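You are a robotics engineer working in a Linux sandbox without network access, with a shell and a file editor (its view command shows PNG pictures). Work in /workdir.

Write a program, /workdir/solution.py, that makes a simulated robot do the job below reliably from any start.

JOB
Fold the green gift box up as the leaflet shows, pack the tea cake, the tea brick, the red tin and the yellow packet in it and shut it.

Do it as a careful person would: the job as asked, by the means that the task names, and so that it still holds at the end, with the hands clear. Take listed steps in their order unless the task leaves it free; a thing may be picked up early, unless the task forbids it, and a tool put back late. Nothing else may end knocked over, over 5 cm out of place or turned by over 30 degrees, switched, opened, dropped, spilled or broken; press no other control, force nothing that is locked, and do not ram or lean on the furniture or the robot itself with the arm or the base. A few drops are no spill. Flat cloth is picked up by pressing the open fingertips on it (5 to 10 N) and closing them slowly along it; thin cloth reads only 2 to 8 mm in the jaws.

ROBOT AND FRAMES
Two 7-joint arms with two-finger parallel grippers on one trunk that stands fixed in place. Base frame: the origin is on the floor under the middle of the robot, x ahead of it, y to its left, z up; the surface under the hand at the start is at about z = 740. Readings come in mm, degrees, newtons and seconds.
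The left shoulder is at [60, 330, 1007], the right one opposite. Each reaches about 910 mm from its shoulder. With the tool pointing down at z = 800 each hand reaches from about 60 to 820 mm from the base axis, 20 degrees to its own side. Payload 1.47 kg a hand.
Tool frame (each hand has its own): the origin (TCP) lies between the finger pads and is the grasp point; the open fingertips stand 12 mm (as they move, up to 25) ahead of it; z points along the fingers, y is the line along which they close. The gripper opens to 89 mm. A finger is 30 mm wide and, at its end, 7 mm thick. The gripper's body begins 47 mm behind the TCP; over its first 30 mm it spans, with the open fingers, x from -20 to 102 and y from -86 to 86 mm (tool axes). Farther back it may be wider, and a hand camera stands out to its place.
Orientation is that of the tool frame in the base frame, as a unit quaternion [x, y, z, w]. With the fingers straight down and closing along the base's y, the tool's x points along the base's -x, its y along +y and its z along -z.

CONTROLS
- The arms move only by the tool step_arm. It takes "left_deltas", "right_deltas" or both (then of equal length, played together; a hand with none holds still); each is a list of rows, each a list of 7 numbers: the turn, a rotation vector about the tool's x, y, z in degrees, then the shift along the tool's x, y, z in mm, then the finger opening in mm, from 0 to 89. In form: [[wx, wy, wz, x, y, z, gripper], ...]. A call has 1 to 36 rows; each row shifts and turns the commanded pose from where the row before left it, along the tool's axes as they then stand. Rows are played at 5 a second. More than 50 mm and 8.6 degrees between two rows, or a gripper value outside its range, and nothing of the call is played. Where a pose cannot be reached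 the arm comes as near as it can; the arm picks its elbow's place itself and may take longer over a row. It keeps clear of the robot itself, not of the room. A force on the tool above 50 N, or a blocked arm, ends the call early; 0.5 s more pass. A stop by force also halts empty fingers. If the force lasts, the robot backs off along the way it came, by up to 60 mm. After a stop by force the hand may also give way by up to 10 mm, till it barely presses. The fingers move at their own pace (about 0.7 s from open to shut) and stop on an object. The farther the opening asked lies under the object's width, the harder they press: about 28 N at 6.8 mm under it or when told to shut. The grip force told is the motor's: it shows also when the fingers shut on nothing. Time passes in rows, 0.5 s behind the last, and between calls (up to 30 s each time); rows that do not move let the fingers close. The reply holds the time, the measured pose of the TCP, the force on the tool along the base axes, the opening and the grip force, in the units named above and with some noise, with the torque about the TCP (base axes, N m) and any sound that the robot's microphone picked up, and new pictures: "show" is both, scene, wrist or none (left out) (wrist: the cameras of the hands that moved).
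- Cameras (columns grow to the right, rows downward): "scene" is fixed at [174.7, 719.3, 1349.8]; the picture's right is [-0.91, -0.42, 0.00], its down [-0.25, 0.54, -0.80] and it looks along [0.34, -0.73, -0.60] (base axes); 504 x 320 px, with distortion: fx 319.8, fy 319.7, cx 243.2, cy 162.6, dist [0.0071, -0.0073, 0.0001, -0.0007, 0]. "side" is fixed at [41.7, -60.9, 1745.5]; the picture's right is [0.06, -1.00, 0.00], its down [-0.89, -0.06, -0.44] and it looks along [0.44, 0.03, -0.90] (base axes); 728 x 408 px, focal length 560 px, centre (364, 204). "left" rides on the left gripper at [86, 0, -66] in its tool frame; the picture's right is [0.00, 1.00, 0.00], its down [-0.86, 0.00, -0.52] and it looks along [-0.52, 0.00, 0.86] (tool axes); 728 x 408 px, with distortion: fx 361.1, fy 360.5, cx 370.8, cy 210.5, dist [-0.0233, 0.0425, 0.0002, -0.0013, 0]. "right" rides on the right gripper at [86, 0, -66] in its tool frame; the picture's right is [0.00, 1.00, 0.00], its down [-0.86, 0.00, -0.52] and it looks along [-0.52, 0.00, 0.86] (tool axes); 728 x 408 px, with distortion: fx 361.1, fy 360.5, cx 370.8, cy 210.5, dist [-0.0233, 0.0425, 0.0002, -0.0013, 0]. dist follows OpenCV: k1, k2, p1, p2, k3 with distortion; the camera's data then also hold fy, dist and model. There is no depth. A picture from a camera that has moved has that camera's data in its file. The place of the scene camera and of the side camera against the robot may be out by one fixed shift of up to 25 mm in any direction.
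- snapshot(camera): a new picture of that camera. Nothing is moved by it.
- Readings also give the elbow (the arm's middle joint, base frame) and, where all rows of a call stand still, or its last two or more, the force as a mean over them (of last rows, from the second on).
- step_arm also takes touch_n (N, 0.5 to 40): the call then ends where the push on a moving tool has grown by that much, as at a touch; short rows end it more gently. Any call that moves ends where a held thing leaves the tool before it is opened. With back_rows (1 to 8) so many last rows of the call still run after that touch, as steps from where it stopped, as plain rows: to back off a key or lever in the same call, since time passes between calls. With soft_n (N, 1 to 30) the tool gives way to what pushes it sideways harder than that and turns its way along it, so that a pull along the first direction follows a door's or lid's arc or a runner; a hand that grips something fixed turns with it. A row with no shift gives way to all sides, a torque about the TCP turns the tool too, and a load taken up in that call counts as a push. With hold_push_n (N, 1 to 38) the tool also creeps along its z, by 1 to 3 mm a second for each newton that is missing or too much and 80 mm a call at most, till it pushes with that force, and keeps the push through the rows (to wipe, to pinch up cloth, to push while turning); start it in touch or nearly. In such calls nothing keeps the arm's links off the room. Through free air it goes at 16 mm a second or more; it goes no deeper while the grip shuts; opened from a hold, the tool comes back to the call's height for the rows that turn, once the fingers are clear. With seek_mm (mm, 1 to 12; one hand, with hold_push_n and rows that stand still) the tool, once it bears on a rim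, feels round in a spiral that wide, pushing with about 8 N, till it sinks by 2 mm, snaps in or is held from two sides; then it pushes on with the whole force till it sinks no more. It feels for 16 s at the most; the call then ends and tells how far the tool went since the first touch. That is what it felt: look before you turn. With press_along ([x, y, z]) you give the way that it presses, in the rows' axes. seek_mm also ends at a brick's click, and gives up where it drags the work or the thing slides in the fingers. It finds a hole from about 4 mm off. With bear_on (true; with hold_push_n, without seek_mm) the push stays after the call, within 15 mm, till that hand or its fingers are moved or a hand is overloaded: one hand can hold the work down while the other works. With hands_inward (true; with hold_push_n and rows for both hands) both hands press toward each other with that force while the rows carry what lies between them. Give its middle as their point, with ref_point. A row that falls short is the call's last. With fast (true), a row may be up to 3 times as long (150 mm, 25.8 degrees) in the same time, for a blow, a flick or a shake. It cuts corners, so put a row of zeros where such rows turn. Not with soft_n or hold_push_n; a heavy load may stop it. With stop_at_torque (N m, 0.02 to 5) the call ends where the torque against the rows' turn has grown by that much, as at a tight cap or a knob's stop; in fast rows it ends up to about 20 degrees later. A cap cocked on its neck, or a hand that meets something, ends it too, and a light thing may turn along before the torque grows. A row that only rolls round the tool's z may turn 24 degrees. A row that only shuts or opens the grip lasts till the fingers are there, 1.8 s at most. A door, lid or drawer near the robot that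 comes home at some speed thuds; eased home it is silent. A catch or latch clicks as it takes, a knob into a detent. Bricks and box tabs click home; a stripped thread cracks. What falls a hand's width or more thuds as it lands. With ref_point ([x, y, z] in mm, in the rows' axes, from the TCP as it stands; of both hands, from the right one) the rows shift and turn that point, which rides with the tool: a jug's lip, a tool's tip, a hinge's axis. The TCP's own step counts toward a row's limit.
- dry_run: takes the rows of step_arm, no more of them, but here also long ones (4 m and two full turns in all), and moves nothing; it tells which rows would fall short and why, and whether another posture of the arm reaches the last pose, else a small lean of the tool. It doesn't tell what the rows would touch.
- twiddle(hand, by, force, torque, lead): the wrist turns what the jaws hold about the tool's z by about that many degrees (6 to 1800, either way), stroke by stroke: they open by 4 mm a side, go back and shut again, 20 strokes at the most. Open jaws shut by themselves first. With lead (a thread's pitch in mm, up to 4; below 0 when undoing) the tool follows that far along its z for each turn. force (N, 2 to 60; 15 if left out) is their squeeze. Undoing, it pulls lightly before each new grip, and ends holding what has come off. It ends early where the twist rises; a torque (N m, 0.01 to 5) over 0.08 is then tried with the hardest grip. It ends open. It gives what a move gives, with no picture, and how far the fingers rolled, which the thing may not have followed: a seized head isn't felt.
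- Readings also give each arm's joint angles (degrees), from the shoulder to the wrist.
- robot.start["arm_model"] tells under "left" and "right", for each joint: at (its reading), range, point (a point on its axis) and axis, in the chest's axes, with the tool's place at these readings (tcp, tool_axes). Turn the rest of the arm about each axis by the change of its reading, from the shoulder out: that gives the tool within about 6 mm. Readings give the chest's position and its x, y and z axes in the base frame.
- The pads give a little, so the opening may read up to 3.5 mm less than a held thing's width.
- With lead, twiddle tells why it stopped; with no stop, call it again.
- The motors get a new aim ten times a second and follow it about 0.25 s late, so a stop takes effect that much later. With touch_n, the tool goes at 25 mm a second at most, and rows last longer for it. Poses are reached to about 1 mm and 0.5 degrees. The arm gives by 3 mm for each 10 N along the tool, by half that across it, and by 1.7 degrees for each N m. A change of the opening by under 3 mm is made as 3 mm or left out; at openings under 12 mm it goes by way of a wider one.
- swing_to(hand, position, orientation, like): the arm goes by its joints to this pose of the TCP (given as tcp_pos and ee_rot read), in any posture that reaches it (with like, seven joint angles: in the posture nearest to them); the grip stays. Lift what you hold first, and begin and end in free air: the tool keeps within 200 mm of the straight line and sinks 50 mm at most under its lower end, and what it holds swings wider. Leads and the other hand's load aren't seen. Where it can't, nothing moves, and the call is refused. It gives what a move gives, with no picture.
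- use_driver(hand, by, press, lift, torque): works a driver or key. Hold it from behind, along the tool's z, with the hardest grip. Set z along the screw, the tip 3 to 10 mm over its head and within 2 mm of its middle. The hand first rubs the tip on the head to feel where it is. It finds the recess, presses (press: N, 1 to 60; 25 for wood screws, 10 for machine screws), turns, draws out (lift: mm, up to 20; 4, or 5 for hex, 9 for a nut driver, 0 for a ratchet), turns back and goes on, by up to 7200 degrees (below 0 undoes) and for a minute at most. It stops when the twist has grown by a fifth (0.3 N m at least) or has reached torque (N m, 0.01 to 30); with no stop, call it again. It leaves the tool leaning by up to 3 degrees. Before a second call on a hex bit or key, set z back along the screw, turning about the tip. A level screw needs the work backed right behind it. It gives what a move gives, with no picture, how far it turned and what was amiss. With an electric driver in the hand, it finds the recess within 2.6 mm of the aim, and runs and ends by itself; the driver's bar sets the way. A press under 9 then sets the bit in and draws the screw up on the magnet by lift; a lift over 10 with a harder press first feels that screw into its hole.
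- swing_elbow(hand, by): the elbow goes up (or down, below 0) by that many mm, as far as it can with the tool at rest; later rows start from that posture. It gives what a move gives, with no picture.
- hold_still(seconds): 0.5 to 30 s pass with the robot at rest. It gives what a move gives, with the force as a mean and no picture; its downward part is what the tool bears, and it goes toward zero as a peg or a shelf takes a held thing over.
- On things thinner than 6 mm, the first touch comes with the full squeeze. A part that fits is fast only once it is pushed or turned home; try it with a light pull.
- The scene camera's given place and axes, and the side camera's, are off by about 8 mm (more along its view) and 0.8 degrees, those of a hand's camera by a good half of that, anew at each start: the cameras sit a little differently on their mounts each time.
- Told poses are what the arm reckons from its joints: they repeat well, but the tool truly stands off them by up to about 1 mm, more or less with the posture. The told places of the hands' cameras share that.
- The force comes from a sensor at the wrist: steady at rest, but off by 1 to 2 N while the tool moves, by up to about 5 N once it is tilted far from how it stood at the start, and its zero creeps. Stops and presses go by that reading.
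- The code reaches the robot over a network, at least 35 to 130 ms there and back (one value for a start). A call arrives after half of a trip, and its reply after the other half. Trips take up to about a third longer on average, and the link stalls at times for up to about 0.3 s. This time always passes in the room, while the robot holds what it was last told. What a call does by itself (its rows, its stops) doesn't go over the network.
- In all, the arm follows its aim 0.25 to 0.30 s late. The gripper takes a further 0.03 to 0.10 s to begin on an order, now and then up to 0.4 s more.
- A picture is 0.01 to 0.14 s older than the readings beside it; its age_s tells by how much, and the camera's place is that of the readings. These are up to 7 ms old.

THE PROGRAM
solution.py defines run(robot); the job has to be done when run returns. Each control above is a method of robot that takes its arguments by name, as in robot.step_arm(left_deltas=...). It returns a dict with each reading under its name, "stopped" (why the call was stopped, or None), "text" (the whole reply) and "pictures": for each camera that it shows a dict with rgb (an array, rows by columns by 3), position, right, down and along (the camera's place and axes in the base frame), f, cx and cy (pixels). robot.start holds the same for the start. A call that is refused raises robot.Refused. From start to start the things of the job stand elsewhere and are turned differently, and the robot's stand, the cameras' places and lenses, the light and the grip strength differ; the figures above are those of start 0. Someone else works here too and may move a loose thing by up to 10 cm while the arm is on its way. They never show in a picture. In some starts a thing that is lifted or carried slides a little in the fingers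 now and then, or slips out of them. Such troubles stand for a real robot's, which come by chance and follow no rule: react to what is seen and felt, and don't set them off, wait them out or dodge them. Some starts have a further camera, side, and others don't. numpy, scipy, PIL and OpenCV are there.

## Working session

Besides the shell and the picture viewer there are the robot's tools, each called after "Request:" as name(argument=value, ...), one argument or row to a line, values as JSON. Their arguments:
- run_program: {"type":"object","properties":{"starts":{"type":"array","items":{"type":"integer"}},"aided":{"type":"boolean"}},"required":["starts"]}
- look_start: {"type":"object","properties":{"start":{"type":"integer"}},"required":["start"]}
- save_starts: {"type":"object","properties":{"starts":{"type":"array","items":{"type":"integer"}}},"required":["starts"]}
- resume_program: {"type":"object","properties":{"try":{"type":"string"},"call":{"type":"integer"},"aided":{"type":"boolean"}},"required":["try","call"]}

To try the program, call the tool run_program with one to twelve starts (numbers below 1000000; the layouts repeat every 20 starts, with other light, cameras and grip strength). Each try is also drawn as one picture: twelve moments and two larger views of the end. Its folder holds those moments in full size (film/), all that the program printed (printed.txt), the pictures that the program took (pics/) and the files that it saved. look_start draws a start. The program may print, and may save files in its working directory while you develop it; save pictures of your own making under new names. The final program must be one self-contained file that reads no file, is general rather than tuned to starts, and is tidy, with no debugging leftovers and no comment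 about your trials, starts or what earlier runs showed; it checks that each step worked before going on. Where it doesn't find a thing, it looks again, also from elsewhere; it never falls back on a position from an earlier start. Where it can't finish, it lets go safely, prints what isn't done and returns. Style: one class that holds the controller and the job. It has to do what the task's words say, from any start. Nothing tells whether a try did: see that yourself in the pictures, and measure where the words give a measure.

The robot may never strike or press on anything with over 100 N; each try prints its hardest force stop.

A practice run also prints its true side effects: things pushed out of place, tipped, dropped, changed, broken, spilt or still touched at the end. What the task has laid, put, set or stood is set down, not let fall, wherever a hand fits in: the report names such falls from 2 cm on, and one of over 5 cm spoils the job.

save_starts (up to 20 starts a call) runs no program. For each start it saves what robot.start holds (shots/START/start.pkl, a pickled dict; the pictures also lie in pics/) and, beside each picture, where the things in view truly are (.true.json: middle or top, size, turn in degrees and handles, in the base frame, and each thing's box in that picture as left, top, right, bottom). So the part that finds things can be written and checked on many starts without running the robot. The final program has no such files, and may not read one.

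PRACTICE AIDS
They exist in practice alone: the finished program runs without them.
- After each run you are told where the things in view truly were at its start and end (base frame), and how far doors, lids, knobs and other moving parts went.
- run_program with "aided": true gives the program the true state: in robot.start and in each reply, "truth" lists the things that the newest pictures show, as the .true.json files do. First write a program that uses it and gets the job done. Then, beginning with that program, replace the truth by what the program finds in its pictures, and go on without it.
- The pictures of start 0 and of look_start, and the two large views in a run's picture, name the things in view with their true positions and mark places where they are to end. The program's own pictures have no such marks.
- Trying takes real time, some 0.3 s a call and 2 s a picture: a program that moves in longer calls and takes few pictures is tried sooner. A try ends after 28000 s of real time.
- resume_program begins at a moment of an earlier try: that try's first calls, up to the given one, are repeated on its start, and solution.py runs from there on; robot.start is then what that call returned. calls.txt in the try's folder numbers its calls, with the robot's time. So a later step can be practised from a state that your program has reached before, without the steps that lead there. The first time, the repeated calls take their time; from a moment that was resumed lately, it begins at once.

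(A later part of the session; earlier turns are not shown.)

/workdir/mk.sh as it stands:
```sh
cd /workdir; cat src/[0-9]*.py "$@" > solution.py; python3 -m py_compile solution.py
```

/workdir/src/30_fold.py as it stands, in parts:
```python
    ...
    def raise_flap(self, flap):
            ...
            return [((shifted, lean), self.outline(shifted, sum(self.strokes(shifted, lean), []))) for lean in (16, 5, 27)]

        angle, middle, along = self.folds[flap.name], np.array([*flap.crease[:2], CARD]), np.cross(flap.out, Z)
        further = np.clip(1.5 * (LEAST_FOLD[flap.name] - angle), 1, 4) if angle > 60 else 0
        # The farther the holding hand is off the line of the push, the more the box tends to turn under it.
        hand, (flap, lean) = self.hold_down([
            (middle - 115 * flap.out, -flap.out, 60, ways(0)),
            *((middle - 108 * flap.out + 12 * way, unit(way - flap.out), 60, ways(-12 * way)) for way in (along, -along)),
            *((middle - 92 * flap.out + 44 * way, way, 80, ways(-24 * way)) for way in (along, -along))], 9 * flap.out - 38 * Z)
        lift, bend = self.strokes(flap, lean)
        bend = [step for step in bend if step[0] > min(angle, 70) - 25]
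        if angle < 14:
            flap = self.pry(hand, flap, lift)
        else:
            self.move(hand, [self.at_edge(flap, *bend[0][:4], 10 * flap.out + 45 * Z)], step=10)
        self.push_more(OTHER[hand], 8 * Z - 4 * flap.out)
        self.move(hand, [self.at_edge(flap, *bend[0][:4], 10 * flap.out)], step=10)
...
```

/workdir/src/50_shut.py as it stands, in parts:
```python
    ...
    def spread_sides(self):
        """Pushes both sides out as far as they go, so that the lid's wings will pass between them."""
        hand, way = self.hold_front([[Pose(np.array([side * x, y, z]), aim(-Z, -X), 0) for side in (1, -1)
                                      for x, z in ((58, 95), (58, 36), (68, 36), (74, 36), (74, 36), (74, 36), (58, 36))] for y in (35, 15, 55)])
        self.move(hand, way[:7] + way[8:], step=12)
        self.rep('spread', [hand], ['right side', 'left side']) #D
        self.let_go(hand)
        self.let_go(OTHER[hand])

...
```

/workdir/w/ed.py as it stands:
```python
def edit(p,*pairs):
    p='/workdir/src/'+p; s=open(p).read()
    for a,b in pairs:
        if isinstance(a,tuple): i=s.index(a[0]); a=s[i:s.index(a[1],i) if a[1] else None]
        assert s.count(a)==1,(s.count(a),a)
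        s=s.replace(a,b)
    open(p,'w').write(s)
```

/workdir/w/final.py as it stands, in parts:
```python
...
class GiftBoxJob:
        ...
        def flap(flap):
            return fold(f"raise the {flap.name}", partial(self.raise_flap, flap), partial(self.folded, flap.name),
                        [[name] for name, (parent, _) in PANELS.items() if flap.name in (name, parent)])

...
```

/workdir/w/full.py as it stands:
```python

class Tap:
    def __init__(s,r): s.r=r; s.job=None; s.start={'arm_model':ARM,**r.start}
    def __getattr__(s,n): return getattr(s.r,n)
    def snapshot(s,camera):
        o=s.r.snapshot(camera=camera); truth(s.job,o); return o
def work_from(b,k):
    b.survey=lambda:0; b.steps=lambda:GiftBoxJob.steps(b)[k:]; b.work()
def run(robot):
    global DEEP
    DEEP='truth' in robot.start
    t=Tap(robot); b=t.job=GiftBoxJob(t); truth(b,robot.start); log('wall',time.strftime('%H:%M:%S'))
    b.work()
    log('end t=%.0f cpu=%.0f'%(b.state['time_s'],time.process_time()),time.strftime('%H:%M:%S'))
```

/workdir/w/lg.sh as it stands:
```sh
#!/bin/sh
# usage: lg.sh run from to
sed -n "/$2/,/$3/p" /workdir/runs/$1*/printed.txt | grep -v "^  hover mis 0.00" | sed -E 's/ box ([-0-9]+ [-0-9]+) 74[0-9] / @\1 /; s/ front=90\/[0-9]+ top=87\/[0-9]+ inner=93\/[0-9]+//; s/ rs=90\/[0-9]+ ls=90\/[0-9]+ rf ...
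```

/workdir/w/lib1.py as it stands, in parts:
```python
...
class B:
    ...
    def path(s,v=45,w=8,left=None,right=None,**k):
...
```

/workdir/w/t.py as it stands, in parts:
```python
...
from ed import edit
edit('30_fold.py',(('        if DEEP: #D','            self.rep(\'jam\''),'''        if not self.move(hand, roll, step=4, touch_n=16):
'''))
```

```bash
cd /workdir; w/lg.sh 079_start157 "== lift the lid" "Giving" | head -75; ls runs/079_start157 runs/079_start157/film | head -80 | tr '\n' ' '
```

```text
== lift the lid t=1011 cpu=174
pair 23 ('left', 22, 19, 73, 0, 0, 1)
 press l [ 1.6 -82.3 47.5] F[ 0.8 -2.9 19.4] g37.3
 pinch r [-82.3 213.5 19.9] F[ 1.1 -0.1 -0.1] g3.2 l [ 1.6 -81.7 47.4] F[ 0.4 -2.6 18.9] g37.3
 lift r [-84.5 134.5 125.1] F[ 0. 4.6 -2.8] g3.2 l [ 1.6 -82.7 47.1] F[-0.1 -3.1 18. ] g36.7
 look mis 0.003 vs truth 1.5 -2.0 0.8 vs last 1.5 -2.0 0.8 front=90 top=87 inner=93 back=18 lid=1 tuck=81 rs=90 ls=90 rfe=90 lfe=90 rbe=94 lbe=87 rw=83 lw=85
== shut the lid t=1057 cpu=183
pair 28 ('left', 22, 24, 62, 0, 0, 0)
 press l [ 2.6 -82.2 47.7] F[ 0.7 -3.2 18.9] g36.7
 spread r [-59.1 34.6 36.9] F[-0. 0.1 -0.3] g0.0
 look mis 0.003 vs truth 1.7 -1.4 1.2 vs last 1.7 -1.4 1.2 front=90 top=87 inner=93 back=19 tuck=81 rs=90 ls=90 rfe=90 lfe=90 rbe=94 lbe=87 rw=83 lw=85
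pair 28 ('left', 22, 22, 67, 0, 0, 0)
 press l [ 1.2 -82.3 47.4] F[ 1.2 -2.2 19.8] g37.3
 hover mis 0.027 vs truth 3.1 7.7 -1.3 vs last 3.1 7.7 -1.3
 shift 9.9
Trouble while trying to shut the lid: the box seems to have moved.
 look mis 0.003 vs truth 0.1 -0.6 0.0 vs last 0.1 -0.6 0.0 front=90 top=87 inner=93 back=18 tuck=81 rs=90 ls=90 rfe=90 lfe=90 rbe=93 lbe=87 rw=83 lw=85
== shut the lid t=1149 cpu=199
pair 25 ('left', 22, 20, 62, 0, 0, 0)
 press l [ 1.2 -82.1 48.3] F[ 1.3 -3.3 17.8] g36.7
 spread r [-58.7 35.1 36. ] F[-0.3 -0.3 0. ] g0.0
 look mis 0.003 vs truth 2.4 -2.0 1.1 vs last 2.4 -2.0 1.1 front=90 top=87 inner=93 back=18 tuck=81 rs=90 ls=90 rfe=90 lfe=90 rbe=94 lbe=87 rw=82 lw=85
pair 24 ('left', 22, 18, 67, 0, 0, 0)
 press l [ 0.8 -82.2 48.5] F[ 1.4 -2.4 19.6] g36.7
 hover mis 0.018 vs truth -1.5 7.2 -0.1 vs last -1.5 7.2 -0.1
 shift 7.5
 caught r [ 0. 15.6 128.2] F[1.6 3.6 1.8] g26.5
Trouble while trying to shut the lid: the lid's wings catch on the sides.
 look mis 0.006 vs truth 4.7 1.2 2.5 vs last 4.7 1.2 2.5 front=90 top=87 inner=93 back=33 lid=24 tuck=80 rs=90 ls=90 rfe=90 lfe=90 rbe=92 lbe=84 rw=80 lw=87
== shut the lid t=1254 cpu=216
pair 21 ('left', 22, 16, 62, 0, 0, 0)
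 press l [ 1.3 -81.9 48. ] F[ 1.2 -3.9 19. ] g36.7
 hover mis 0.016 vs truth -1.5 -1.7 -0.3 vs last -1.5 -1.7 -0.3
 spread r [-57.4 33.8 35.3] F[0.2 0. 0. ] g0.0
plan left 22 False 4
 look mis 0.005 vs truth 2.6 -4.5 0.9 vs last 2.6 -4.5 0.9 front=90 top=87 inner=93 back=38 lid=19 tuck=81 rs=90 ls=90 rfe=90 lfe=90 rbe=94 lbe=86 rw=78 lw=86
pair 27 ('left', 22, 22, 67, 0, 0, 0)
 press l [ 0.4 -83. 48.7] F[ 0.9 -2.8 18.7] g37.3
 hover mis 0.037 vs truth 3.2 6.2 -2.3 vs last 3.2 6.2 -2.3
 shift 10.2
 caught r [ -0.8 15.9 126.5] F[-0.2 2.3 1.5] g35.6
Trouble while trying to shut the lid: the lid's wings catch on the sides.
 look mis 0.007 vs truth -0.1 1.3 0.1 vs last -0.1 1.3 0.1 front=90 top=87 inner=93 back=39 lid=20 tuck=83 rs=90 ls=90 rfe=90 lfe=90 rbe=93 lbe=87 rw=79 lw=86
== shut the lid t=1359 cpu=232
pair 19 ('left', 14, 16, 62, 0, 0, 0)
 press l [ 2.1 -82. 48.2] F[ 1.7 -3. 19.3] g37.3
 hover mis 0.016 vs truth -1.3 -0.4 -0.0 vs last -1.3 -0.4 -0.0
 spread r [-58.3 35.4 35.9] F[-0.1 0.2 -0.1] g0.0
 look mis 0.005 vs truth 2.8 -1.7 1.1 vs last 2.8 -1.7 1.1 front=90 top=87 inner=93 back=41 lid=17 tuck=83 rs=90 ls=90 rfe=90 lfe=90 rbe=95 lbe=87 rw=77 lw=86
pair 19 ('left', 14, 18, 67, 0, 0, 0)
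 press l [ 1.7 -82.4 47.9] F[ 0.9 -2.2 19.2] g37.3
 hover mis 0.032 vs truth -0.6 7.7 -0.6 vs last -0.6 7.7 -0.6
 shift 8.6
 caught r [ 0.1 16.1 125.9] F[-0.3 2. 2. ] g36.0
Trouble while trying to shut the lid: the lid's wings catch on the sides.
 look mis 0.006 vs truth 0.5 1.8 0.1 vs last 0.5 1.8 0.1 front=90 top=87 inner=93 back=38 lid=23 tuck=81 rs=90 ls=90 rfe=90 lfe=90 rbe=93 lbe=87 rw=77 lw=86
== shut the lid t=1460 cpu=246
pair 19 ('left', 14, 16, 62, 0, 0, 0)
 press l [ 1.4 -82.8 47.8] F[ 1.2 -1.9 19.5] g36.7
 hover mis 0.016 vs truth -2.0 -0.4 0.1 vs last -2.0 -0.4 0.1
 spread r [-57.5 35.6 35.9] F[-0.1 0.2 -0.2] g0.0
 look mis 0.006 vs truth 1.8 -1.5 1.3 vs last 1.8 -1.5 1.3 front=90 top=87 inner=93 back=38 lid=23 tuck=80 rs=90 ls=90 rfe=90 lfe=90 rbe=94 lbe=87 rw=77 lw=86
pair 19 ('left', 14, 14, 67, 0, 0, 0)
 press l [ 1.3 -82. 48.4] F[ 1. -2.4 19.2] g37.3
 hover mis 0.027 vs truth 0.0 6.5 -0.8 vs last 0.0 6.5 -0.8
 shift 7.6
 caught r [ -1.1 14.9 126.6] F[-0.7 2.5 2. ] g35.6
Trouble while trying to shut the lid: the lid's wings catch on the sides.
 look mis 0.005 vs truth 1.0 2.8 0.1 vs last 1.0 2.8 0.1 front=90 top=87 inner=93 back=38 lid=23 tuck=80 rs=90 ls=90 rfe=90 lfe=90 rbe=94 lbe=86 rw=75 lw=86
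== shut the lid t=1555 cpu=260
pair 19 ('left', 14, 16, 62, 0, 0, 0)
 press l [ 1.8 -82.1 48. ] F[ 1.5 -2.9 19.1] g37.3
 hover mis 0.017 vs truth -2.1 -0.5 0.1 vs last -2.1 -0.5 0.1
 spread r [-57.7 35.4 34.5] F[-0.5 -0.2 -0.2] g0.0
plan left 18 False 0
runs/079_start157: calls.txt film film.png pics printed.txt solution.py state_0101.5.pkl state_0159.1.pkl state_0250.7.pkl state_0335.8.pkl state_0418.3.pkl state_0503.4.pkl state_0620.4.pkl state_0697.0.pkl state_0774.3.pkl state_0852.5.pkl state_0885.2.pkl state_0932.9.pkl state_0966.4.pkl state_1011.3.pkl state_1057.2.pkl state_1104.6.pkl state_1148.8.pkl state_1198.2.pkl state_1253.5.pkl state_1303.4.pkl state_1359.4.pkl state_1407.2.pkl state_1459.6.pkl state_1504.6.pkl state_1555.2.pkl state_1607.5.pkl state_1661.0.pkl  runs/079_start157/film: 00_0s.png 01_38s.png 02_118s.png 03_172s.png 04_244s.png 05_393s.png 06_552s.png 07_849s.png 08_995s.png 09_1178s.png 10_1470s.png 11_1674s.png 
```

```bash
cd /workdir; w/lg.sh 079_start157 "== raise the right wing" "== pack" | head -60; cat src/05_dev.py src/90_dev.py
```

```text
== raise the right wing t=620 cpu=112
pair 26 ('right', 23, 24, 40, 0, 1, 0)
 press r [-30.5 220.2 7.5] F[-4.1 3. 40.6] g64.8
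 edge l [ 97.2 218.3 1.9] F[ 6.4 -0.9 4. ] g48.8
 preload l [ 96.6 218.3 1.8] F[12.7 1.9 0.5] g49.7
 preload l [ 96.4 218.3 1.6] F[14.8 2.8 1.6] g50.0
 first l [ 81.9 217.7 33.2] F[13.3 0. 7.1] g53.6
 laden [13.2 0.2 6.9] [-0.3 -0.3 -0.4]
 foot 9.5 2.2 l [ 72. 218.5 6.6] F[ 9.5 -0. -0.2] g25.9
 second l [ 51.4 217.9 22.7] F[ 2.9 -0.6 2.6] g17.3
 look mis 0.003 vs truth 0.7 0.3 -0.1 vs last 0.7 0.3 -0.1 front=90 top=87 inner=93 rs=90 ls=90 rfe=90 lfe=90 rbe=93 lbe=87 rw=84
== raise the left wing t=697 cpu=123
pair 27 ('left', 24, 24, 40, 0, 1, 0)
 press l [ 32.7 217.1 7.5] F[ 6.9 -1. 37.1] g65.2
 edge r [-95.3 217.8 2.2] F[-4.4 -0.4 4.9] g48.1
 edge r [-94.5 217.8 2.4] F[-10.5 -3.4 0.2] g49.1
 preload r [-94.2 217.7 1.7] F[-14.8 0.6 3.5] g50.0
 first r [-80.1 217.8 33. ] F[-14.1 0.1 7.7] g53.3
 laden [-14.1 0.2 7.8] [ 0.2 -0.1 -0.1]
 foot 9.2 1.3 r [-70.1 219.3 6.1] F[-9.2 0.1 -1.2] g25.2
 second r [-48.3 218.1 21.4] F[-2.6 1.5 3.1] g17.6
 look mis 0.003 vs truth -0.0 0.3 0.1 vs last -0.0 0.3 0.1 front=90 top=87 inner=93 rs=90 ls=90 rfe=90 lfe=90 rbe=93 lbe=87 rw=84 lw=86
== raise the tuck t=774 cpu=132
pair 26 ('left', 22, 25, 39, 0, 1, 0)
 press l [ 3.5 168.1 7.1] F[ 1.2 -8.7 36.8] g65.5
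 edge r [ -0.6 296.4 2.2] F[-0.1 6.4 4.1] g48.8
 preload r [ -0.6 295.6 1.8] F[-2.2 12.5 2.6] g50.0
 preload r [ -0.5 295.4 1.6] F[-2.6 14.6 3.4] g50.4
 first r [ 0.2 278.6 35.5] F[-1.3 11. 8.6] g54.4
 laden [-1.2 11.1 9. ] [0.1 0. 0. ]
 foot 12.9 3.0 r [ 0.1 271.1 6.6] F[ 0. 12.9 2. ] g26.5
 second r [ 0.3 249.9 23.4] F[-1.6 1.8 2.7] g17.6
 look mis 0.003 vs truth 0.3 0.5 0.1 vs last 0.3 0.5 0.1 front=90 top=87 inner=93 tuck=80 rs=90 ls=90 rfe=90 lfe=90 rbe=92 lbe=85 rw=83 lw=87
== pack the tea cake t=852 cpu=142
import pickle, time, sys
INFO={}
ARM={'left': {'at': [39.02, -17.59, -15.07, 122.69, -4.7, 74.37, -154.1], 'range': [[-175.0, 175.0], [-116.0, 118.0], [-175.0, 175.0], [-3.0, 181.0], [-175.0, 175.0], [-95.0, 178.0], [-175.0, 175.0]], 'point': [[60.0, 330.0, 0.0], [60.0, 330.0, 0.0], [-8.8, 385.8, 279.3], [37.3, 365.9, 294.6], [355.6, 218.5, 276.8], [355.6, 218.5, 276.8], [424.0, 185.4, 179.8]], 'axis': [[0.0, 0.0, -1.0], [0.6296, 0.7769, 0.0], [0.2348, -0.1903, -0.9532], [0.4154, 0.9062, -0.0786], [-0.8664, 0.4205, 0.2692], [0.4367, 0.8996, 0.0003], [-0.0003, -0.0002, 1.0]], 'slides': [False, False, False, False, False, False, False], 'tcp': [424.0, 185.4, 30.0], 'tool_axes': [[-1.0, -0.0001, -0.0003], [-0.0001, 1.0, 0.0002], [0.0003, 0.0002, -1.0]]}, 'right': {'at': [85.84, -22.77, -51.11, 115.88, -17.88, 79.39, -139.61], 'range': [[-175.0, 175.0], [-116.0, 118.0], [-175.0, 175.0], [-3.0, 181.0], [-175.0, 175.0], [-95.0, 178.0], [-175.0, 175.0]], 'point': [[60.0, -330.0, 0.0], [60.0, -330.0, 0.0], [51.8, -443.1, 270.2], [94.7, -415.8, 282.9], [376.8, -206.9, 292.5], [376.8, -206.9, 292.5], [434.8, -157.6, 195.5]], 'axis': [[0.0, 0.0, 1.0], [-0.9974, 0.0726, 0.0], [-0.0281, -0.3861, 0.922], [-0.5741, 0.7614, 0.3013], [0.7486, 0.6371, -0.1838], [-0.6482, 0.7615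, -0.0005], [0.0006, -0.0002, -1.0]], 'slides': [False, False, False, False, False, False, False], 'tcp': [434.8, -157.7, 45.7], 'tool_axes': [[-1.0, -0.0004, -0.0006], [-0.0004, 1.0, -0.0002], [0.0006, -0.0002, -1.0]]}}
np.set_printoptions(precision=1,suppress=True,linewidth=200)
def log(*a,**k): print(*a,**k)
DEEP=True; TEAS_LOG=False
SH={'front wall':'front','wall top':'top','inner wall':'inner','back wall':'back','lid':'lid','lid flap':'tuck','right lid wing':'right wing','left lid wing':'left wing',**{n:n for n in ('right front ear','left front ear','right back ear','left back ear','right side','left side')}}
def truth(job,o,setbox=False):
    a={}
    for t in o.get('truth',[]):
        n=t['name'].replace('green gift box ','')
        if n in SH: a[SH[n]]=t['now']
        elif n=='green gift box':
            a['box']=(*t['centre'],t['yaw'],t['tilt'])
            if setbox: job.expect({'x':t['centre'][0],'y':t['centre'][1],'yaw':t['yaw']})
        elif 'centre' in t: job.__dict__.setdefault('tr',{})[n]=t
    job.__dict__.setdefault('ang',{}).update(a); return a
def see(job,msg='',cams=('side',),setbox=False,quiet=False):
    a={}
    for c in cams: a.update(truth(job,job.robot.snapshot(camera=c if c in job.robot.start.get('pictures',{}) else 'scene'),setbox))
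    if not quiet: print('SEE',msg,' '.join(f'{k}={v}' for k,v in sorted(a.items()) if k=='box' or abs(v)>.9))
    return a


    def rep(self, m, hands, names): #D
        snd = [l for l in self.state.get('text', '').split('\n') if 'sound' in l or 'click' in l.lower() or 'heard' in l] #D
        a = truth(self, self.state) #D
        if names and DEEP: a = see(self, quiet=True) #D
        log(' ', m, *[f"{h[0]} {self.pose(h, False).tip} F{self.force(h)} g{self.width(h)}" for h in hands], *[f"{"".join(w[0] for w in n.split()) if " " in n else n}={a[n]:.0f}" for n in names if n in a], *(['box %.0f %.0f %.0f %.0f %.0f' % a['box']] if 'box' in a else []), *snd) #D

    def compare_truth(self, m, sights, v): #D
        a = self.__dict__.get('ang', {}) #D
        b = a.get('box', (self.origin[0], self.origin[1], 0, self.yaw)) #D
        log(' ', m, 'mis %.3f' % self.misfit(sights, v), 'vs truth %.1f %.1f %.1f' % (v['x'] - b[0], v['y'] - b[1], wrap(v['yaw'] - b[3])), 'vs last %.1f %.1f %.1f' % (v['x'] - self.origin[0], v['y'] - self.origin[1], v['yaw'] - self.yaw), #D
            *[f"{''.join(w[0] for w in n.split()) if ' ' in n else n}={v[n]:.0f}" + (f"/{a[n]:.0f}" if n in a else "") for n in self.folds if m == 'look' and (abs(v[n]) > 1 or abs(a.get(n, 0)) > 2)]) #D

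    def compare_tea(self, tea, seen, least): #D
        t = self.__dict__.get('tr', {}).get(tea.name) #D
        if seen.score < least: return #D
        if not t and not TEAS_LOG and tea.name in self.teas and np.linalg.norm(seen.spot - self.teas[tea.name].spot) < 8: return #D
        if t and not TEAS_LOG and np.linalg.norm(seen.spot - t['centre'][:2]) < 6: return #D
        log(' ', tea.name, '%.2f' % seen.score, seen.spot - (t['centre'][:2] if t else 0), round(wrap(seen.heading - (t['yaw'] if t else 0), tea.symmetry)) if tea.symmetry else '') #D

    def dump(self): #D
        d = {k: getattr(self, k) for k in ('table', 'table_edge', 'mounts', 'tints', 'set_down', 'locked', 'turned')} #D
        d.update(belief=self.belief(), leaflet=tuple(self.leaflet), teas={k: tuple(v) for k, v in self.teas.items()}) #D
        pickle.dump(d, open('state_%06.1f.pkl' % self.state['time_s'], 'wb')) #D
```

```bash
cd /workdir; awk '{print}' runs/079_start157/calls.txt | sed -n '1,3p' | cut -c1-200; grep -n "12[0-4][0-9]\.[0-9]" runs/079_start157/calls.txt | cut -c1-200 | tail -32; grep -h " push \| tuck \| caught " runs/079_*/printed.txt | sed -E 's/  +/ /g' | cut -c1-150 | head -40
```

```text
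1 6.8 s swing_to
2 8.2 s step_arm
3 10.7 s swing_to
516:516 1210.0 s swing_to
517:517 1211.3 s step_arm
518:518 1211.4 s snapshot
519:519 1213.0 s step_arm
520:520 1214.5 s step_arm
521:521 1215.5 s step_arm
522:522 1220.6 s swing_to
523:523 1222.2 s step_arm
524:524 1222.2 s snapshot
525:525 1223.8 s step_arm
526:526 1229.0 s step_arm
527:527 1231.6 s step_arm
528:528 1234.6 s step_arm
529:529 1236.8 s step_arm
530:530 1237.6 s step_arm
531:531 1239.6 s swing_to
532:532 1244.9 s swing_to
533:533 1246.3 s step_arm
== raise the tuck t=743 cpu=124
 push r [ -0.8 -10.1 95.8] F[-0.7 0.9 1. ] g35.5
 tuck r [ -1.1 -20.1 73.2] F[0.6 2. 2.5] g35.9 l [ 3. -83.1 47.6] F[ 2.4 -4.9 20.6] g36.6
== raise the tuck t=819 cpu=144
 push r [ -2.3 -10.3 96.2] F[-0.3 0.8 0.8] g36.4
 tuck r [ -2.2 -20.5 73.2] F[-0.9 1. 2.7] g36.4 l [ -0. -82.5 49.1] F[ 1.3 -3.1 18.9] g37.2
== raise the tuck t=950 cpu=150
 push r [ 0.2 -9.8 95.6] F[-0.2 1.3 0.8] g35.6
 tuck r [ 0.4 -19.2 73.3] F[0.6 2.3 2.9] g35.6 l [ 2.1 -83.4 48.9] F[ 0.3 -4.9 20.7] g38.0
== raise the tuck t=808 cpu=131
 push r [ 1.6 -8.9 95.4] F[0. 1.5 1.1] g35.6
 tuck r [ 1.7 -18.5 71.9] F[-0.3 1.4 1.6] g35.6 l [ 1.6 -84.9 48.2] F[ 2.6 -5. 20.8] g36.7
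== raise the tuck t=816 cpu=131
 push r [ 1.1 -9.6 95.8] F[-0.6 1.4 0.9] g36.4
 tuck r [ 1.1 -18.9 71.7] F[0.6 2.4 2.1] g36.4 l [ 1.9 -83. 48.5] F[ 1.7 -4.6 22.3] g37.1
== raise the tuck t=718 cpu=123
 push r [ 0.2 -9.8 94.7] F[-0.7 1.2 1.3] g36.3
 tuck r [ 0.1 -19.5 71.7] F[-0.8 1.4 2.7] g35.9 l [ 2. -83.8 48.4] F[ 1.5 -4.9 19.6] g37.4
== raise the tuck t=783 cpu=134
 push r [-0.4 -8.7 94.1] F[0.5 1.7 1.5] g36.0
 tuck r [ -1.1 -18.4 72.5] F[-0.1 4.5 6.3] g36.4 l [ 1.7 -82.4 48.6] F[ 1.6 -4.8 20.6] g37.1
== raise the tuck t=773 cpu=129
 push r [ -2.1 -10. 95.3] F[0.3 1.4 1. ] g36.0
 tuck r [ -2. -19. 72.2] F[0.7 2.1 2.5] g36.0 l [ 1.3 -82.2 48.4] F[ 1.3 -5.2 19.9] g37.5
== raise the tuck t=788 cpu=138
 push r [-2.5 -9.9 95.7] F[0. 1.3 0.7] g36.0
 tuck r [ -2.1 -19. 72.3] F[-0.7 1.2 2.3] g36.0 l [ 1. -84.1 48.4] F[ 1.4 -5.1 22.4] g37.5
== raise the tuck t=774 cpu=132
 caught r [ 0. 15.6 128.2] F[1.6 3.6 1.8] g26.5
 caught r [ -0.8 15.9 126.5] F[-0.2 2.3 1.5] g35.6
 caught r [ 0.1 16.1 125.9] F[-0.3 2. 2. ] g36.0
 caught r [ -1.1 14.9 126.6] F[-0.7 2.5 2. ] g35.6
 caught r [ -1.8 13.8 127.8] F[0. 2.8 1.5] g35.6
== raise the tuck t=787 cpu=135
 push r [-0.7 -9.5 95.5] F[0.1 1.7 0.9] g35.6
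 tuck r [ -1.1 -19.3 72.6] F[0.5 2.1 2.4] g35.6 l [ 1.8 -83.7 47.3] F[ 1.4 -5.4 20.2] g39.7
```

```bash
cd /workdir/w; cat res.py; python3 res.py 079.157 | tail -20
```

```text
import sys,glob,pickle,base64,os
d=sorted(glob.glob('/workdir/runs/%s*'%sys.argv[1].replace('.','_start')))[0]
fs=sorted(glob.glob(d+'/**/state_*.pkl',recursive=True))
calls=[l.split() for l in open(d+'/calls.txt') if l[0].isdigit()]
def call(f):
    t=float(f[-10:-4]); return max(int(c[0]) for c in calls if float(c[1])<t+1.5 and c[3]=='snapshot')
if len(sys.argv)<3:
    for f in fs:
        s=pickle.load(open(f,'rb')); print(f[-10:-4],call(f),' '.join('%s=%.0f'%(''.join(w[0] for w in k.split()) if ' ' in k else k,v) for k,v in s['belief'].items() if abs(v)>1),s['set_down'])
else:
    f=min(fs,key=lambda f:abs(float(f[-10:-4])-float(sys.argv[2])))
    src=open("/workdir/w/full.py").read().replace("\n    b.work()\n","\n"+"""    if robot.start['time_s']<1:
        b.work(); return log('end t=%%.0f cpu=%%.0f'%%(b.state['time_s'],time.process_time()),time.strftime('%%H:%%M:%%S'))
    import base64
    d=pickle.loads(base64.b64decode(%r))
    for k in ('table','table_edge','mounts','tints','set_down'): setattr(b,k,d[k])
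    b.turned=d.get('turned',{k for k,v in d['belief'].items() if k.endswith('ear') and v>60}); b.locked=d.get('locked',dict(LOCKED) if d['belief']['front']>80 else {}); d['belief'].update(b.locked)
    b.believe(d['belief']); b.leaflet=Match(*d['leaflet']); b.teas={k:Match(*v) for k,v in d['teas'].items()}
    b.sights=[b.sight(h) for h in HANDS]
    %s"""%(base64.b64encode(open(f,'rb').read()),(sys.argv[3] if len(sys.argv)>3 else 'b.work()')+'\n'))
    open('/workdir/w/resume.py','w').write(src); os.system('sh /workdir/mk.sh w/resume.py'); print(os.path.basename(d),'call',call(f))
0697.0 284 x=478 y=174 yaw=168 front=90 top=87 inner=93 rs=90 ls=90 rfe=90 lfe=90 rbe=93 lbe=87 rw=84 {}
0774.3 322 x=478 y=174 yaw=168 front=90 top=87 inner=93 rs=90 ls=90 rfe=90 lfe=90 rbe=93 lbe=87 rw=84 lw=86 {}
0852.5 360 x=478 y=175 yaw=168 front=90 top=87 inner=93 tuck=80 rs=90 ls=90 rfe=90 lfe=90 rbe=92 lbe=85 rw=83 lw=87 {}
0885.2 377 x=480 y=175 yaw=168 front=90 top=87 inner=93 tuck=80 rs=90 ls=90 rfe=90 lfe=90 rbe=93 lbe=86 rw=83 lw=87 {'tea cake': True}
0932.9 396 x=480 y=175 yaw=168 front=90 top=87 inner=93 tuck=80 rs=90 ls=90 rfe=90 lfe=90 rbe=93 lbe=86 rw=83 lw=87 {'tea cake': True, 'tea brick': True}
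0966.4 413 x=480 y=175 yaw=168 front=90 top=87 inner=93 tuck=80 rs=90 ls=90 rfe=90 lfe=90 rbe=93 lbe=86 rw=83 lw=87 {'tea cake': True, 'tea brick': True, 'red tin': True}
1011.3 433 x=480 y=175 yaw=168 front=90 top=87 inner=93 tuck=80 rs=90 ls=90 rfe=90 lfe=90 rbe=93 lbe=86 rw=83 lw=87 {'tea cake': True, 'tea brick': True, 'red tin': True, 'yellow packet': True}
1057.2 455 x=482 y=173 yaw=169 front=90 top=87 inner=93 back=18 lid=1 tuck=81 rs=90 ls=90 rfe=90 lfe=90 rbe=94 lbe=87 rw=83 lw=85 {'tea cake': True, 'tea brick': True, 'red tin': True, 'yellow packet': True}
1104.6 476 x=483 y=171 yaw=170 front=90 top=87 inner=93 back=19 tuck=81 rs=90 ls=90 rfe=90 lfe=90 rbe=94 lbe=87 rw=83 lw=85 {'tea cake': True, 'tea brick': True, 'red tin': True, 'yellow packet': True}
1148.8 494 x=483 y=171 yaw=170 front=90 top=87 inner=93 back=18 tuck=81 rs=90 ls=90 rfe=90 lfe=90 rbe=93 lbe=87 rw=83 lw=85 {'tea cake': True, 'tea brick': True, 'red tin': True, 'yellow packet': True}
1198.2 515 x=486 y=169 yaw=171 front=90 top=87 inner=93 back=18 tuck=81 rs=90 ls=90 rfe=90 lfe=90 rbe=94 lbe=87 rw=82 lw=85 {'tea cake': True, 'tea brick': True, 'red tin': True, 'yellow packet': True}
1253.5 537 x=490 y=170 yaw=173 front=90 top=87 inner=93 back=33 lid=24 tuck=80 rs=90 ls=90 rfe=90 lfe=90 rbe=92 lbe=84 rw=80 lw=87 {'tea cake': True, 'tea brick': True, 'red tin': True, 'yellow packet': True}
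1303.4 557 x=493 y=165 yaw=174 front=90 top=87 inner=93 back=38 lid=19 tuck=81 rs=90 ls=90 rfe=90 lfe=90 rbe=94 lbe=86 rw=78 lw=86 {'tea cake': True, 'tea brick': True, 'red tin': True, 'yellow packet': True}
1359.4 579 x=493 y=167 yaw=174 front=90 top=87 inner=93 back=39 lid=20 tuck=83 rs=90 ls=90 rfe=90 lfe=90 rbe=93 lbe=87 rw=79 lw=86 {'tea cake': True, 'tea brick': True, 'red tin': True, 'yellow packet': True}
1407.2 599 x=496 y=165 yaw=175 front=90 top=87 inner=93 back=41 lid=17 tuck=83 rs=90 ls=90 rfe=90 lfe=90 rbe=95 lbe=87 rw=77 lw=86 {'tea cake': True, 'tea brick': True, 'red tin': True, 'yellow packet': True}
1459.6 621 x=496 y=167 yaw=176 front=90 top=87 inner=93 back=38 lid=23 tuck=81 rs=90 ls=90 rfe=90 lfe=90 rbe=93 lbe=87 rw=77 lw=86 {'tea cake': True, 'tea brick': True, 'red tin': True, 'yellow packet': True}
1504.6 642 x=498 y=165 yaw=177 front=90 top=87 inner=93 back=38 lid=23 tuck=80 rs=90 ls=90 rfe=90 lfe=90 rbe=94 lbe=87 rw=77 lw=86 {'tea cake': True, 'tea brick': True, 'red tin': True, 'yellow packet': True}
1555.2 664 x=499 y=168 yaw=177 front=90 top=87 inner=93 back=38 lid=23 tuck=80 rs=90 ls=90 rfe=90 lfe=90 rbe=94 lbe=86 rw=75 lw=86 {'tea cake': True, 'tea brick': True, 'red tin': True, 'yellow packet': True}
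1607.5 685 x=501 y=166 yaw=178 front=90 top=87 inner=93 back=37 lid=24 tuck=81 rs=90 ls=90 rfe=90 lfe=90 rbe=94 lbe=86 rw=76 lw=86 {'tea cake': True, 'tea brick': True, 'red tin': True, 'yellow packet': True}
1661.0 707 x=502 y=167 yaw=178 front=90 top=87 inner=93 back=46 lid=16 tuck=84 rs=90 ls=90 rfe=90 lfe=90 rbe=94 lbe=88 rw=76 lw=87 {'tea cake': True, 'tea brick': True, 'red tin': True, 'yellow packet': True}
```

```bash
cd /workdir; python3 - <<'E'
import sys; sys.path.insert(0,'/workdir/w')
from ed import edit
edit('30_fold.py',("*((middle - 92 * flap.out + 44 * way, way, 80,","*((middle - (flap.length + 55) * flap.out + 44 * way, way, 80,"))
E
cat w/full.py; cd w; python3 res.py 079.157 1011 "see(b,'start',('left','right','side')); work_from(b,17,1)" ; grep -n "def work_from" -A14 full.py
```

```text
class Tap:
    def __init__(s,r): s.r=r; s.job=None; s.start={'arm_model':ARM,**r.start}
    def __getattr__(s,n): return getattr(s.r,n)
    def snapshot(s,camera):
        o=s.r.snapshot(camera=camera); truth(s.job,o); return o
def work_from(b,k):
    b.survey=lambda:0; b.steps=lambda:GiftBoxJob.steps(b)[k:]; b.work()
def run(robot):
    global DEEP
    DEEP='truth' in robot.start
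    t=Tap(robot); b=t.job=GiftBoxJob(t); truth(b,robot.start); log('wall',time.strftime('%H:%M:%S'))
    b.work()
    log('end t=%.0f cpu=%.0f'%(b.state['time_s'],time.process_time()),time.strftime('%H:%M:%S'))
079_start157 call 433
7:def work_from(b,k):
8-    b.survey=lambda:0; b.steps=lambda:GiftBoxJob.steps(b)[k:]; b.work()
9-def run(robot):
10-    global DEEP
11-    DEEP='truth' in robot.start
12-    t=Tap(robot); b=t.job=GiftBoxJob(t); truth(b,robot.start); log('wall',time.strftime('%H:%M:%S'))
13-    b.work()
14-    log('end t=%.0f cpu=%.0f'%(b.state['time_s'],time.process_time()),time.strftime('%H:%M:%S'))
```

```bash
cd /workdir/w; python3 res.py 079.157 1011 "see(b,'start',('left','right','side')); b.alarms=1; b.lift_lid(); b.look(['back','lid'])
    try: b.shut()
    except Failure as e: log(e); see(b,'caught',('left','right','side','scene')); b.back_off(); b.look(['back','lid'])"
```

```text
079_start157 call 433
```

Request:
resume_program(
  try="079_start157",
  call=433,
  aided=true,
)

```text
start 157: the program ran to its end; ended at 1154 s after 78 calls; force stops 0; side effects: none; picture: runs/080_start157/film.png
truly, at the start (base frame, mm): green gift box middle [442.0, 172.0, 741.0], turned 167.0 degrees; tea cake middle [468.0, 459.0, 750.0], turned 158.0 degrees; green gift box inside top [442.0, 171.0, 743.0], turned 167.0 degrees; tea brick middle [418.0, -205.0, 749.0], turned 11.0 degrees; red tin middle [286.0, 424.0, 750.0], turned -150.0 degrees; yellow packet middle [266.0, -248.0, 750.0], turned 90.0 degrees; green gift box left lid wing middle [492.0, -53.0, 741.0], turned to 0.0 degrees (shut 90.0, open 0.0); green gift box left back ear middle [525.0, 45.0, 741.0], turned to 0.0 degrees (shut 90.0, open 0.0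); green gift box lid middle [395.0, -27.0, 741.0], turned to 0.0 degrees (shut 90.0, open 0.0); green gift box lid flap middle [373.0, -120.0, 741.0], turned to 0.0 degrees (shut 90.0, open 0.0); green gift box back wall middle [418.0, 70.0, 741.0], turned to -0.0 degrees (shut 90.0, open 0.0); green gift box inner wall middle [479.0, 327.0, 741.0], turned to 0.0 degrees (shut 90.0, open 0.0); green gift box wall top middle [473.0, 301.0, 741.0], turned to -0.0 degrees (shut 90.0, open 0.0); green gift box right front ear middle [360.0, 302.0, 741.0], turned to -0.0 degrees (shut 90.0, open 0.0); green gift box front wall middle [467.0, 275.0, 741.0], turned to -0.0 degrees (shut 90.0, open 0.0); green gift box left side middle [550.0, 147.0, 741.0], turned to 0.0 degrees (shut 90.0, open 0.0)
truly, at the end (base frame, mm): green gift box middle [480.0, 171.0, 741.0], turned 169.0 degrees; tea cake middle [523.0, 195.0, 753.0], turned -168.0 degrees; green gift box inside top [479.0, 169.0, 743.0], turned 169.0 degrees; tea brick middle [450.0, 209.0, 752.0], turned 79.0 degrees; red tin middle [510.0, 127.0, 753.0], turned -115.0 degrees; yellow packet middle [440.0, 141.0, 753.0], turned -11.0 degrees; green gift box lid flap middle [446.0, -11.0, 912.0], turned to 84.1 degrees (shut 90.0, open 0.0); green gift box lid middle [451.0, 14.0, 836.0], turned to 17.2 degrees (shut 90.0, open 0.0); green gift box left lid wing middle [535.0, 12.0, 849.0], turned to 85.9 degrees (shut 90.0, open 0.0); green gift box right lid wing middle [370.0, 43.0, 849.0], turned to 81.4 degrees (shut 90.0, open 0.0); green gift box wall top middle [494.0, 248.0, 789.0], turned to 89.3 degrees (shut 90.0, open 0.0); green gift box right front ear middle [438.0, 258.0, 765.0], turned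 to 89.6 degrees (shut 90.0, open 0.0); green gift box inner wall middle [493.0, 244.0, 765.0], turned to 89.8 degrees (shut 90.0, open 0.0); green gift box front wall middle [495.0, 251.0, 765.0], turned to 89.4 degrees (shut 90.0, open 0.0); green gift box right side middle [395.0, 187.0, 765.0], turned to 89.6 degrees (shut 90.0, open 0.0); green gift box left front ear middle [551.0, 237.0, 765.0], turned to 89.6 degrees (shut 90.0, open 0.0)
truly, parts that move: green gift box left lid wing turns from 90 (shut) to 0 (open) degrees: 0 at the start, 0 to 145.4 on the way, 85.9 at the end; green gift box left back ear turns from 90 (shut) to 0 (open) degrees: 0 at the start, -34 to 148.5 on the way, 87 at the end; green gift box lid turns from 90 (shut) to 0 (open) degrees: 0 at the start, -0.9 to 41.7 on the way, 17.2 at the end; green gift box lid flap turns from 90 (shut) to 0 (open) degrees: 0 at the start, 0 to 141.4 on the way, 84.1 at the end; green gift box back wall turns from 90 (shut) to 0 (open) degrees: -0 at the start, -0.8 to 40.1 on the way, 40.1 at the end; green gift box inner wall turns from 90 (shut) to 0 (open) degrees: 0 at the start, 0 to 107.1 on the way, 89.8 at the end; green gift box wall top turns from 90 (shut) to 0 (open) degrees: -0 at the start, -0.1 to 98.1 on the way, 89.3 at the end; green gift box right front ear turns from 90 (shut) to 0 (open) degrees: -0 at the start, -57.4 to 151 on the way, 89.6 at the end
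wall 19:00:25
SEE start box=(477.0, 174.0, 741.0, 168.0, 0) front=89.4 inner=89.6 left front ear=89.6 left wing=85.9 right back ear=92.9 right front ear=89.6 right side=91.4 right wing=83.8 top=89.6 tuck=83.6
pair 23 ('left', 22, 19, 73, 0, 0, 1)
  hover mis 0.002 vs truth 1.0 0.0 -0.4 vs last -2.0 -0.7 -0.2
  press l [  2.6 -82.1  47.4] F[ 2.3 -1.7 21. ] g37.3 box 477 174 741 168 0
  hover mis 0.002 vs truth -0.8 1.4 0.2 vs last -3.7 0.6 0.4
  pinch r [-82.6 213.   19.9] F[ 1.1 -0.5  0. ] g2.9 l [  2.5 -81.9  47.3] F[ 1.3 -2.  20.5] g37.3 lid=0 tuck=84 box 478 173 741 168 0
  lift r [-83.6 134.8 125.2] F[-0.1  4.4 -2.3] g3.2 l [  2.  -82.5  46.9] F[ 0.5 -2.4 19.4] g37.3 lid=5 tuck=84 box 479 172 743 169 1
  look mis 0.003 vs truth 2.4 0.3 -0.5 vs last 1.4 -2.4 0.7 front=90/89 top=87/90 inner=93/90 back=20/0 tuck=82/84 rs=90/91 ls=90/89 rfe=90/90 lfe=90/90 rbe=94/93 lbe=87/87 rw=83/84 lw=85/86
pair 28 ('left', 22, 24, 62, 0, 0, 0)
  hover mis 0.002 vs truth 0.4 -0.1 -0.8 vs last -2.0 -0.4 -0.3
  press l [  1.7 -81.1  48.2] F[ 2.2 -2.1 21.6] g37.3 box 479 172 741 169 0
  hover mis 0.007 vs truth 0.8 -0.2 -0.5 vs last -1.6 -0.5 0.0
  spread r [-58.2  34.7  35.4] F[-0.3 -0.1  0. ] g0.0 rs=90 ls=89 box 480 171 741 170 0
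  look mis 0.003 vs truth 3.0 -0.0 -0.6 vs last 1.6 -1.4 1.0 front=90/89 top=87/89 inner=93/90 back=19/21 tuck=81/84 rs=90/90 ls=90/89 rfe=90/90 lfe=90/90 rbe=94/93 lbe=87/87 rw=83/84 lw=85/86
pair 28 ('left', 22, 22, 67, 0, 0, 0)
  hover mis 0.003 vs truth 0.8 -0.5 -0.8 vs last -2.2 -0.4 -0.2
  press l [  1.5 -83.2  47.4] F[ 0.5 -1.6 18.9] g36.7 box 480 171 741 170 0
  hover mis 0.020 vs truth 4.1 5.9 -1.0 vs last 1.1 6.0 -0.4
  shift 6.6
  caught r [ -1.3  13.6 130.7] F[-0.1  2.4  1.7] g35.6 lid=42 tuck=84 rw=82 lw=86 ls=89 box 481 171 743 170 1
the lid's wings catch on the sides
SEE caught box=(481.0, 171.0, 743.0, 170.0, 1) front=89.6 inner=89.8 left front ear=89.6 left side=89.2 left wing=85.9 lid=41.7 right front ear=89.6 right wing=81.8 top=89.3 tuck=83.6
  look mis 0.006 vs truth 2.6 1.3 0.7 vs last -0.4 1.3 0.3 front=90/89 top=87/89 inner=93/90 back=34/21 lid=24/17 tuck=80/84 rs=90/90 ls=90/89 rfe=90/90 lfe=90/90 rbe=93/93 lbe=85/87 rw=78/81 lw=87/86
end t=1153 cpu=24 19:03:03
```

```bash
cd /workdir; cat > w/sag.py <<'E'
import glob,re,sys
rows=[]
for f in sorted(glob.glob('/workdir/runs/0[6-9]*/printed.txt')):
    t=open(f).read()
    if '== shut the lid' not in t: continue
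    pre,post=t.split('== shut the lid',1)
    def last(s,k):
        m=re.findall(r' %s=(-?\d+)(?:/(-?\d+))?'%k,s); return '/'.join(x for x in m[-1] if x) if m else ''
    looks='\n'.join(l for l in pre.split('\n') if 'look mis' in l)
    sp=[l for l in post.split('\n') if l.startswith('  spread')]
    fr=[l for l in post.split('\n') if l.startswith('  free')]
    pr=[l for l in post.split('\n') if l.startswith('  press') and 'lid=' in l]
    end=[l for l in post.split('\n') if 'look mis' in l]
    print(f.split('/')[3][:3],f.split('start')[1].split('/')[0],*['%s=%s'%(k,last(looks,k)) for k in ('rw','lw','tuck')],'sp',last(sp[0],'rs') if sp else '',last(sp[0],'ls') if sp else '','caught' if 'caught' in post else '','| lid',last(fr[-1],'lid') if fr else '', 'end',last(end[-1],'lid') if end else '')
E
python3 w/sag.py | cut -c1-100
```

```text
062 43 rw=85/86 lw=86/87 tuck=83/85 sp    | lid  end 14/19
062 45 rw=83/83 lw=85/86 tuck=84/86 sp    | lid  end 12/20
064 43 rw=100/101 lw=88/90 tuck=84/85 sp   caught | lid 74 end 55/56
066 43 rw=80/86 lw=91/87 tuck=85/85 sp  89  | lid 91 end 105/91
067 47 rw=80/80 lw=82/84 tuck=83/85 sp 89 89 caught | lid  end 25/19
067 49 rw=80/82 lw=87/86 tuck=85/86 sp 89 89  | lid 91 end 90/91
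067 50 rw=83/83 lw=82/84 tuck=83/86 sp 89 89  | lid 89 end 110/89
071 52 rw=82/84 lw=82/80 tuck=86/88 sp 89 89 caught | lid  end 19/19
071 54 rw=83/85 lw=82/83 tuck=84/86 sp 89 89  | lid 90 end 102/90
071 56 rw=84/85 lw=90/88 tuck=86/87 sp 89 89  | lid 89 end 91/89
071 57 rw=83/84 lw=86/86 tuck=83/85 sp 90 89  | lid 91 end 91/91
071 59 rw=81/82 lw=86/87 tuck=83/85 sp 89 89  | lid 90 end 94/90
071 60 rw=83/83 lw=85/86 tuck=83/86 sp 89 89  | lid 89 end 92/89
071 61 rw=85/86 lw=82/84 tuck=82/84 sp 89 89  | lid 93 end 108/93
071 63 rw=84/85 lw=83/83 tuck=84/86 sp 89 89  | lid 90 end 105/90
071 64 rw=82/83 lw=83/80 tuck=84/85 sp 89 89 caught | lid  end 16/20
072 65 rw=82/82 lw=84/83 tuck=81/83 sp 89 89  | lid 92 end 98/92
072 66 rw=86/87 lw=84/84 tuck=83/85 sp 89 89  | lid 92 end 110/92
072 69 rw=84/82 lw=83/83 tuck=81/83 sp 89 89  | lid 92 end 97/92
072 71 rw=86/89 lw=82/83 tuck=82/84 sp 89 89  | lid 91 end 95/91
072 75 rw=87/88 lw=84/82 tuck=82/84 sp 89 89  | lid 92 end 95/92
072 76 rw=86/87 lw=82/83 tuck=84/86 sp 89 89  | lid 92 end 94/92
072 78 rw=85/87 lw=82/82 tuck=85/87 sp 89 89  | lid 92 end 97/92
072 79 rw=81/82 lw=87/88 tuck=82/84 sp 89 89  | lid 91 end 111/91
072 84 rw=86/87 lw=83/82 tuck=85/87 sp 89 89  | lid 92 end 105/92
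073 80 rw=84/84 lw=85/85 tuck=81/84 sp 89 89  | lid 92 end 100/92
073 81 rw=83/84 lw=86/84 tuck=83/84 sp 89 89  | lid 92 end 88/92
073 82 rw=84/84 lw=84/84 tuck=84/85 sp 89 89  | lid 92 end 95/92
073 83 rw=85/84 lw=85/84 tuck=82/84 sp 89 89  | lid  end 39/43
073 87 rw=82/83 lw=83/85 tuck=81/85 sp 89 89  | lid 92 end 90/92
073 88 rw=81/83 lw=84/84 tuck=85/87 sp 89 89  | lid 92 end 100/92
073 90 rw=82/83 lw=84/86 tuck=82/84 sp 89 89  | lid 92 end 107/92
073 92 rw=83/84 lw=83/84 tuck=83/85 sp 89 89  | lid 92 end 108/92
073 93 rw=84/85 lw=86/86 tuck=83/85 sp 89 89  | lid 92 end 99/92
073 94 rw=82/83 lw=86/85 tuck=85/84 sp 89 89  | lid 92 end 106/92
073 97 rw=84/84 lw=86/85 tuck=82/84 sp 89 89  | lid 92 end 90/92
073 98 rw=82/83 lw=84/83 tuck=86/86 sp 89 89  | lid 92 end 90/92
074 83 rw= lw= tuck= sp 89 89 caught | lid  end 29/40
075 83 rw= lw= tuck= sp 89 89  | lid 92 end 105/92
076 102 rw=82/83 lw=83/84 tuck=83/85 sp 89 89  | lid 92 end 93/92
076 103 rw=83/84 lw=82/84 tuck=81/84 sp 89 89  | lid 92 end 102/92
076 104 rw=82/83 lw=84/85 tuck=86/88 sp 89 89  | lid 92 end 104/92
076 105 rw=85/86 lw=84/85 tuck=81/84 sp 89 89  | lid 92 end 98/92
076 106 rw=83/85 lw=84/86 tuck=82/84 sp 89 89  | lid 92 end 107/92
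076 109 rw=83/84 lw=84/84 tuck=81/84 sp 89 89  | lid 92 end 92/92
076 110 rw=83/83 lw=86/86 tuck=80/82 sp 89 89  | lid 92 end 98/92
076 111 rw=83/84 lw=87/87 tuck=83/85 sp 89 89  | lid 92 end 94/92
076 112 rw=88/89 lw=83/84 tuck=84/85 sp 89 89  | lid 91 end 107/91
076 115 rw=86/87 lw=85/86 tuck=83/85 sp 89 89  | lid 92 end 97/92
076 116 rw=81/83 lw=85/85 tuck=85/87 sp 89 89  | lid 92 end 104/92
076 119 rw=83/84 lw=83/85 tuck=81/84 sp 89 89  | lid 92 end 108/92
077 120 rw=80/80 lw=78/80 tuck=81/84 sp 89 89 caught | lid  end 16/20
077 122 rw=79/79 lw=79/80 tuck=84/85 sp 89 89 caught | lid  end 17/20
077 124 rw=82/84 lw=82/82 tuck=85/86 sp 89 89  | lid 92 end 94/92
077 126 rw=78/79 lw=80/80 tuck=82/84 sp 89 89 caught | lid  end 18/19
077 128 rw=77/78 lw=80/78 tuck=87/88 sp 89 89 caught | lid  end 17/20
077 131 rw=83/84 lw=81/81 tuck=84/85 sp 89 89 caught | lid  end 20/20
077 132 rw=78/79 lw=81/80 tuck=84/86 sp 89 89 caught | lid  end 20/20
077 134 rw=80/82 lw=82/83 tuck=83/84 sp 89 89  | lid 92 end 99/92
077 135 rw=82/83 lw=85/84 tuck=85/86 sp 90 90  | lid 92 end 98/92
077 136 rw=80/81 lw=82/82 tuck=85/87 sp 89 89 caught | lid  end 18/20
077 138 rw=78/79 lw=79/79 tuck=85/86 sp 89 89 caught | lid  end 20/19
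077 139 rw=79/78 lw=78/80 tuck=83/84 sp 89 89 caught | lid  end 18/20
079 140 rw=84 lw=85 tuck=79 sp    | lid  end 109
079 141 rw=84 lw=85 tuck=81 sp    | lid  end 89
079 144 rw=84 lw=87 tuck=83 sp    | lid  end 94
079 148 rw=85 lw=85 tuck=83 sp    | lid  end 96
079 151 rw=84 lw=87 tuck=82 sp    | lid  end 96
079 153 rw=84 lw=88 tuck=81 sp    | lid  end 117
079 154 rw=83 lw=85 tuck=81 sp    | lid  end 99
079 155 rw=84 lw=83 tuck=83 sp    | lid  end 105
079 156 rw=83 lw=85 tuck=84 sp    | lid  end 94
079 157 rw=83 lw=85 tuck=81 sp   caught | lid  end 16
079 158 rw=82 lw=84 tuck=84 sp    | lid  end 109
```

```bash
cd /workdir; python3 - <<'E'
import sys; sys.path.insert(0,'/workdir/w')
from ed import edit
edit('50_shut.py',("(68, 36), (74, 36), (74, 36), (74, 36), (58, 36))","(68, 36), *[(77, 36)] * 3, (58, 36))"))
E
cd w; python3 res.py 079.157 1011 "b.alarms=1
    for f in WINGS: b.raise_flap(f._replace(overfold=151)); b.look([f.name])
    b.lift_lid(); b.look(['back','lid'])
    try: b.shut()
    except Failure as e: log(e); see(b,'caught',('left','right','side','scene')); b.back_off()
    b.look(['back','lid']); b.robot.hold_still(seconds=30); see(b,'end',('left','right','side','scene'))"
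```

```text
079_start157 call 433
```

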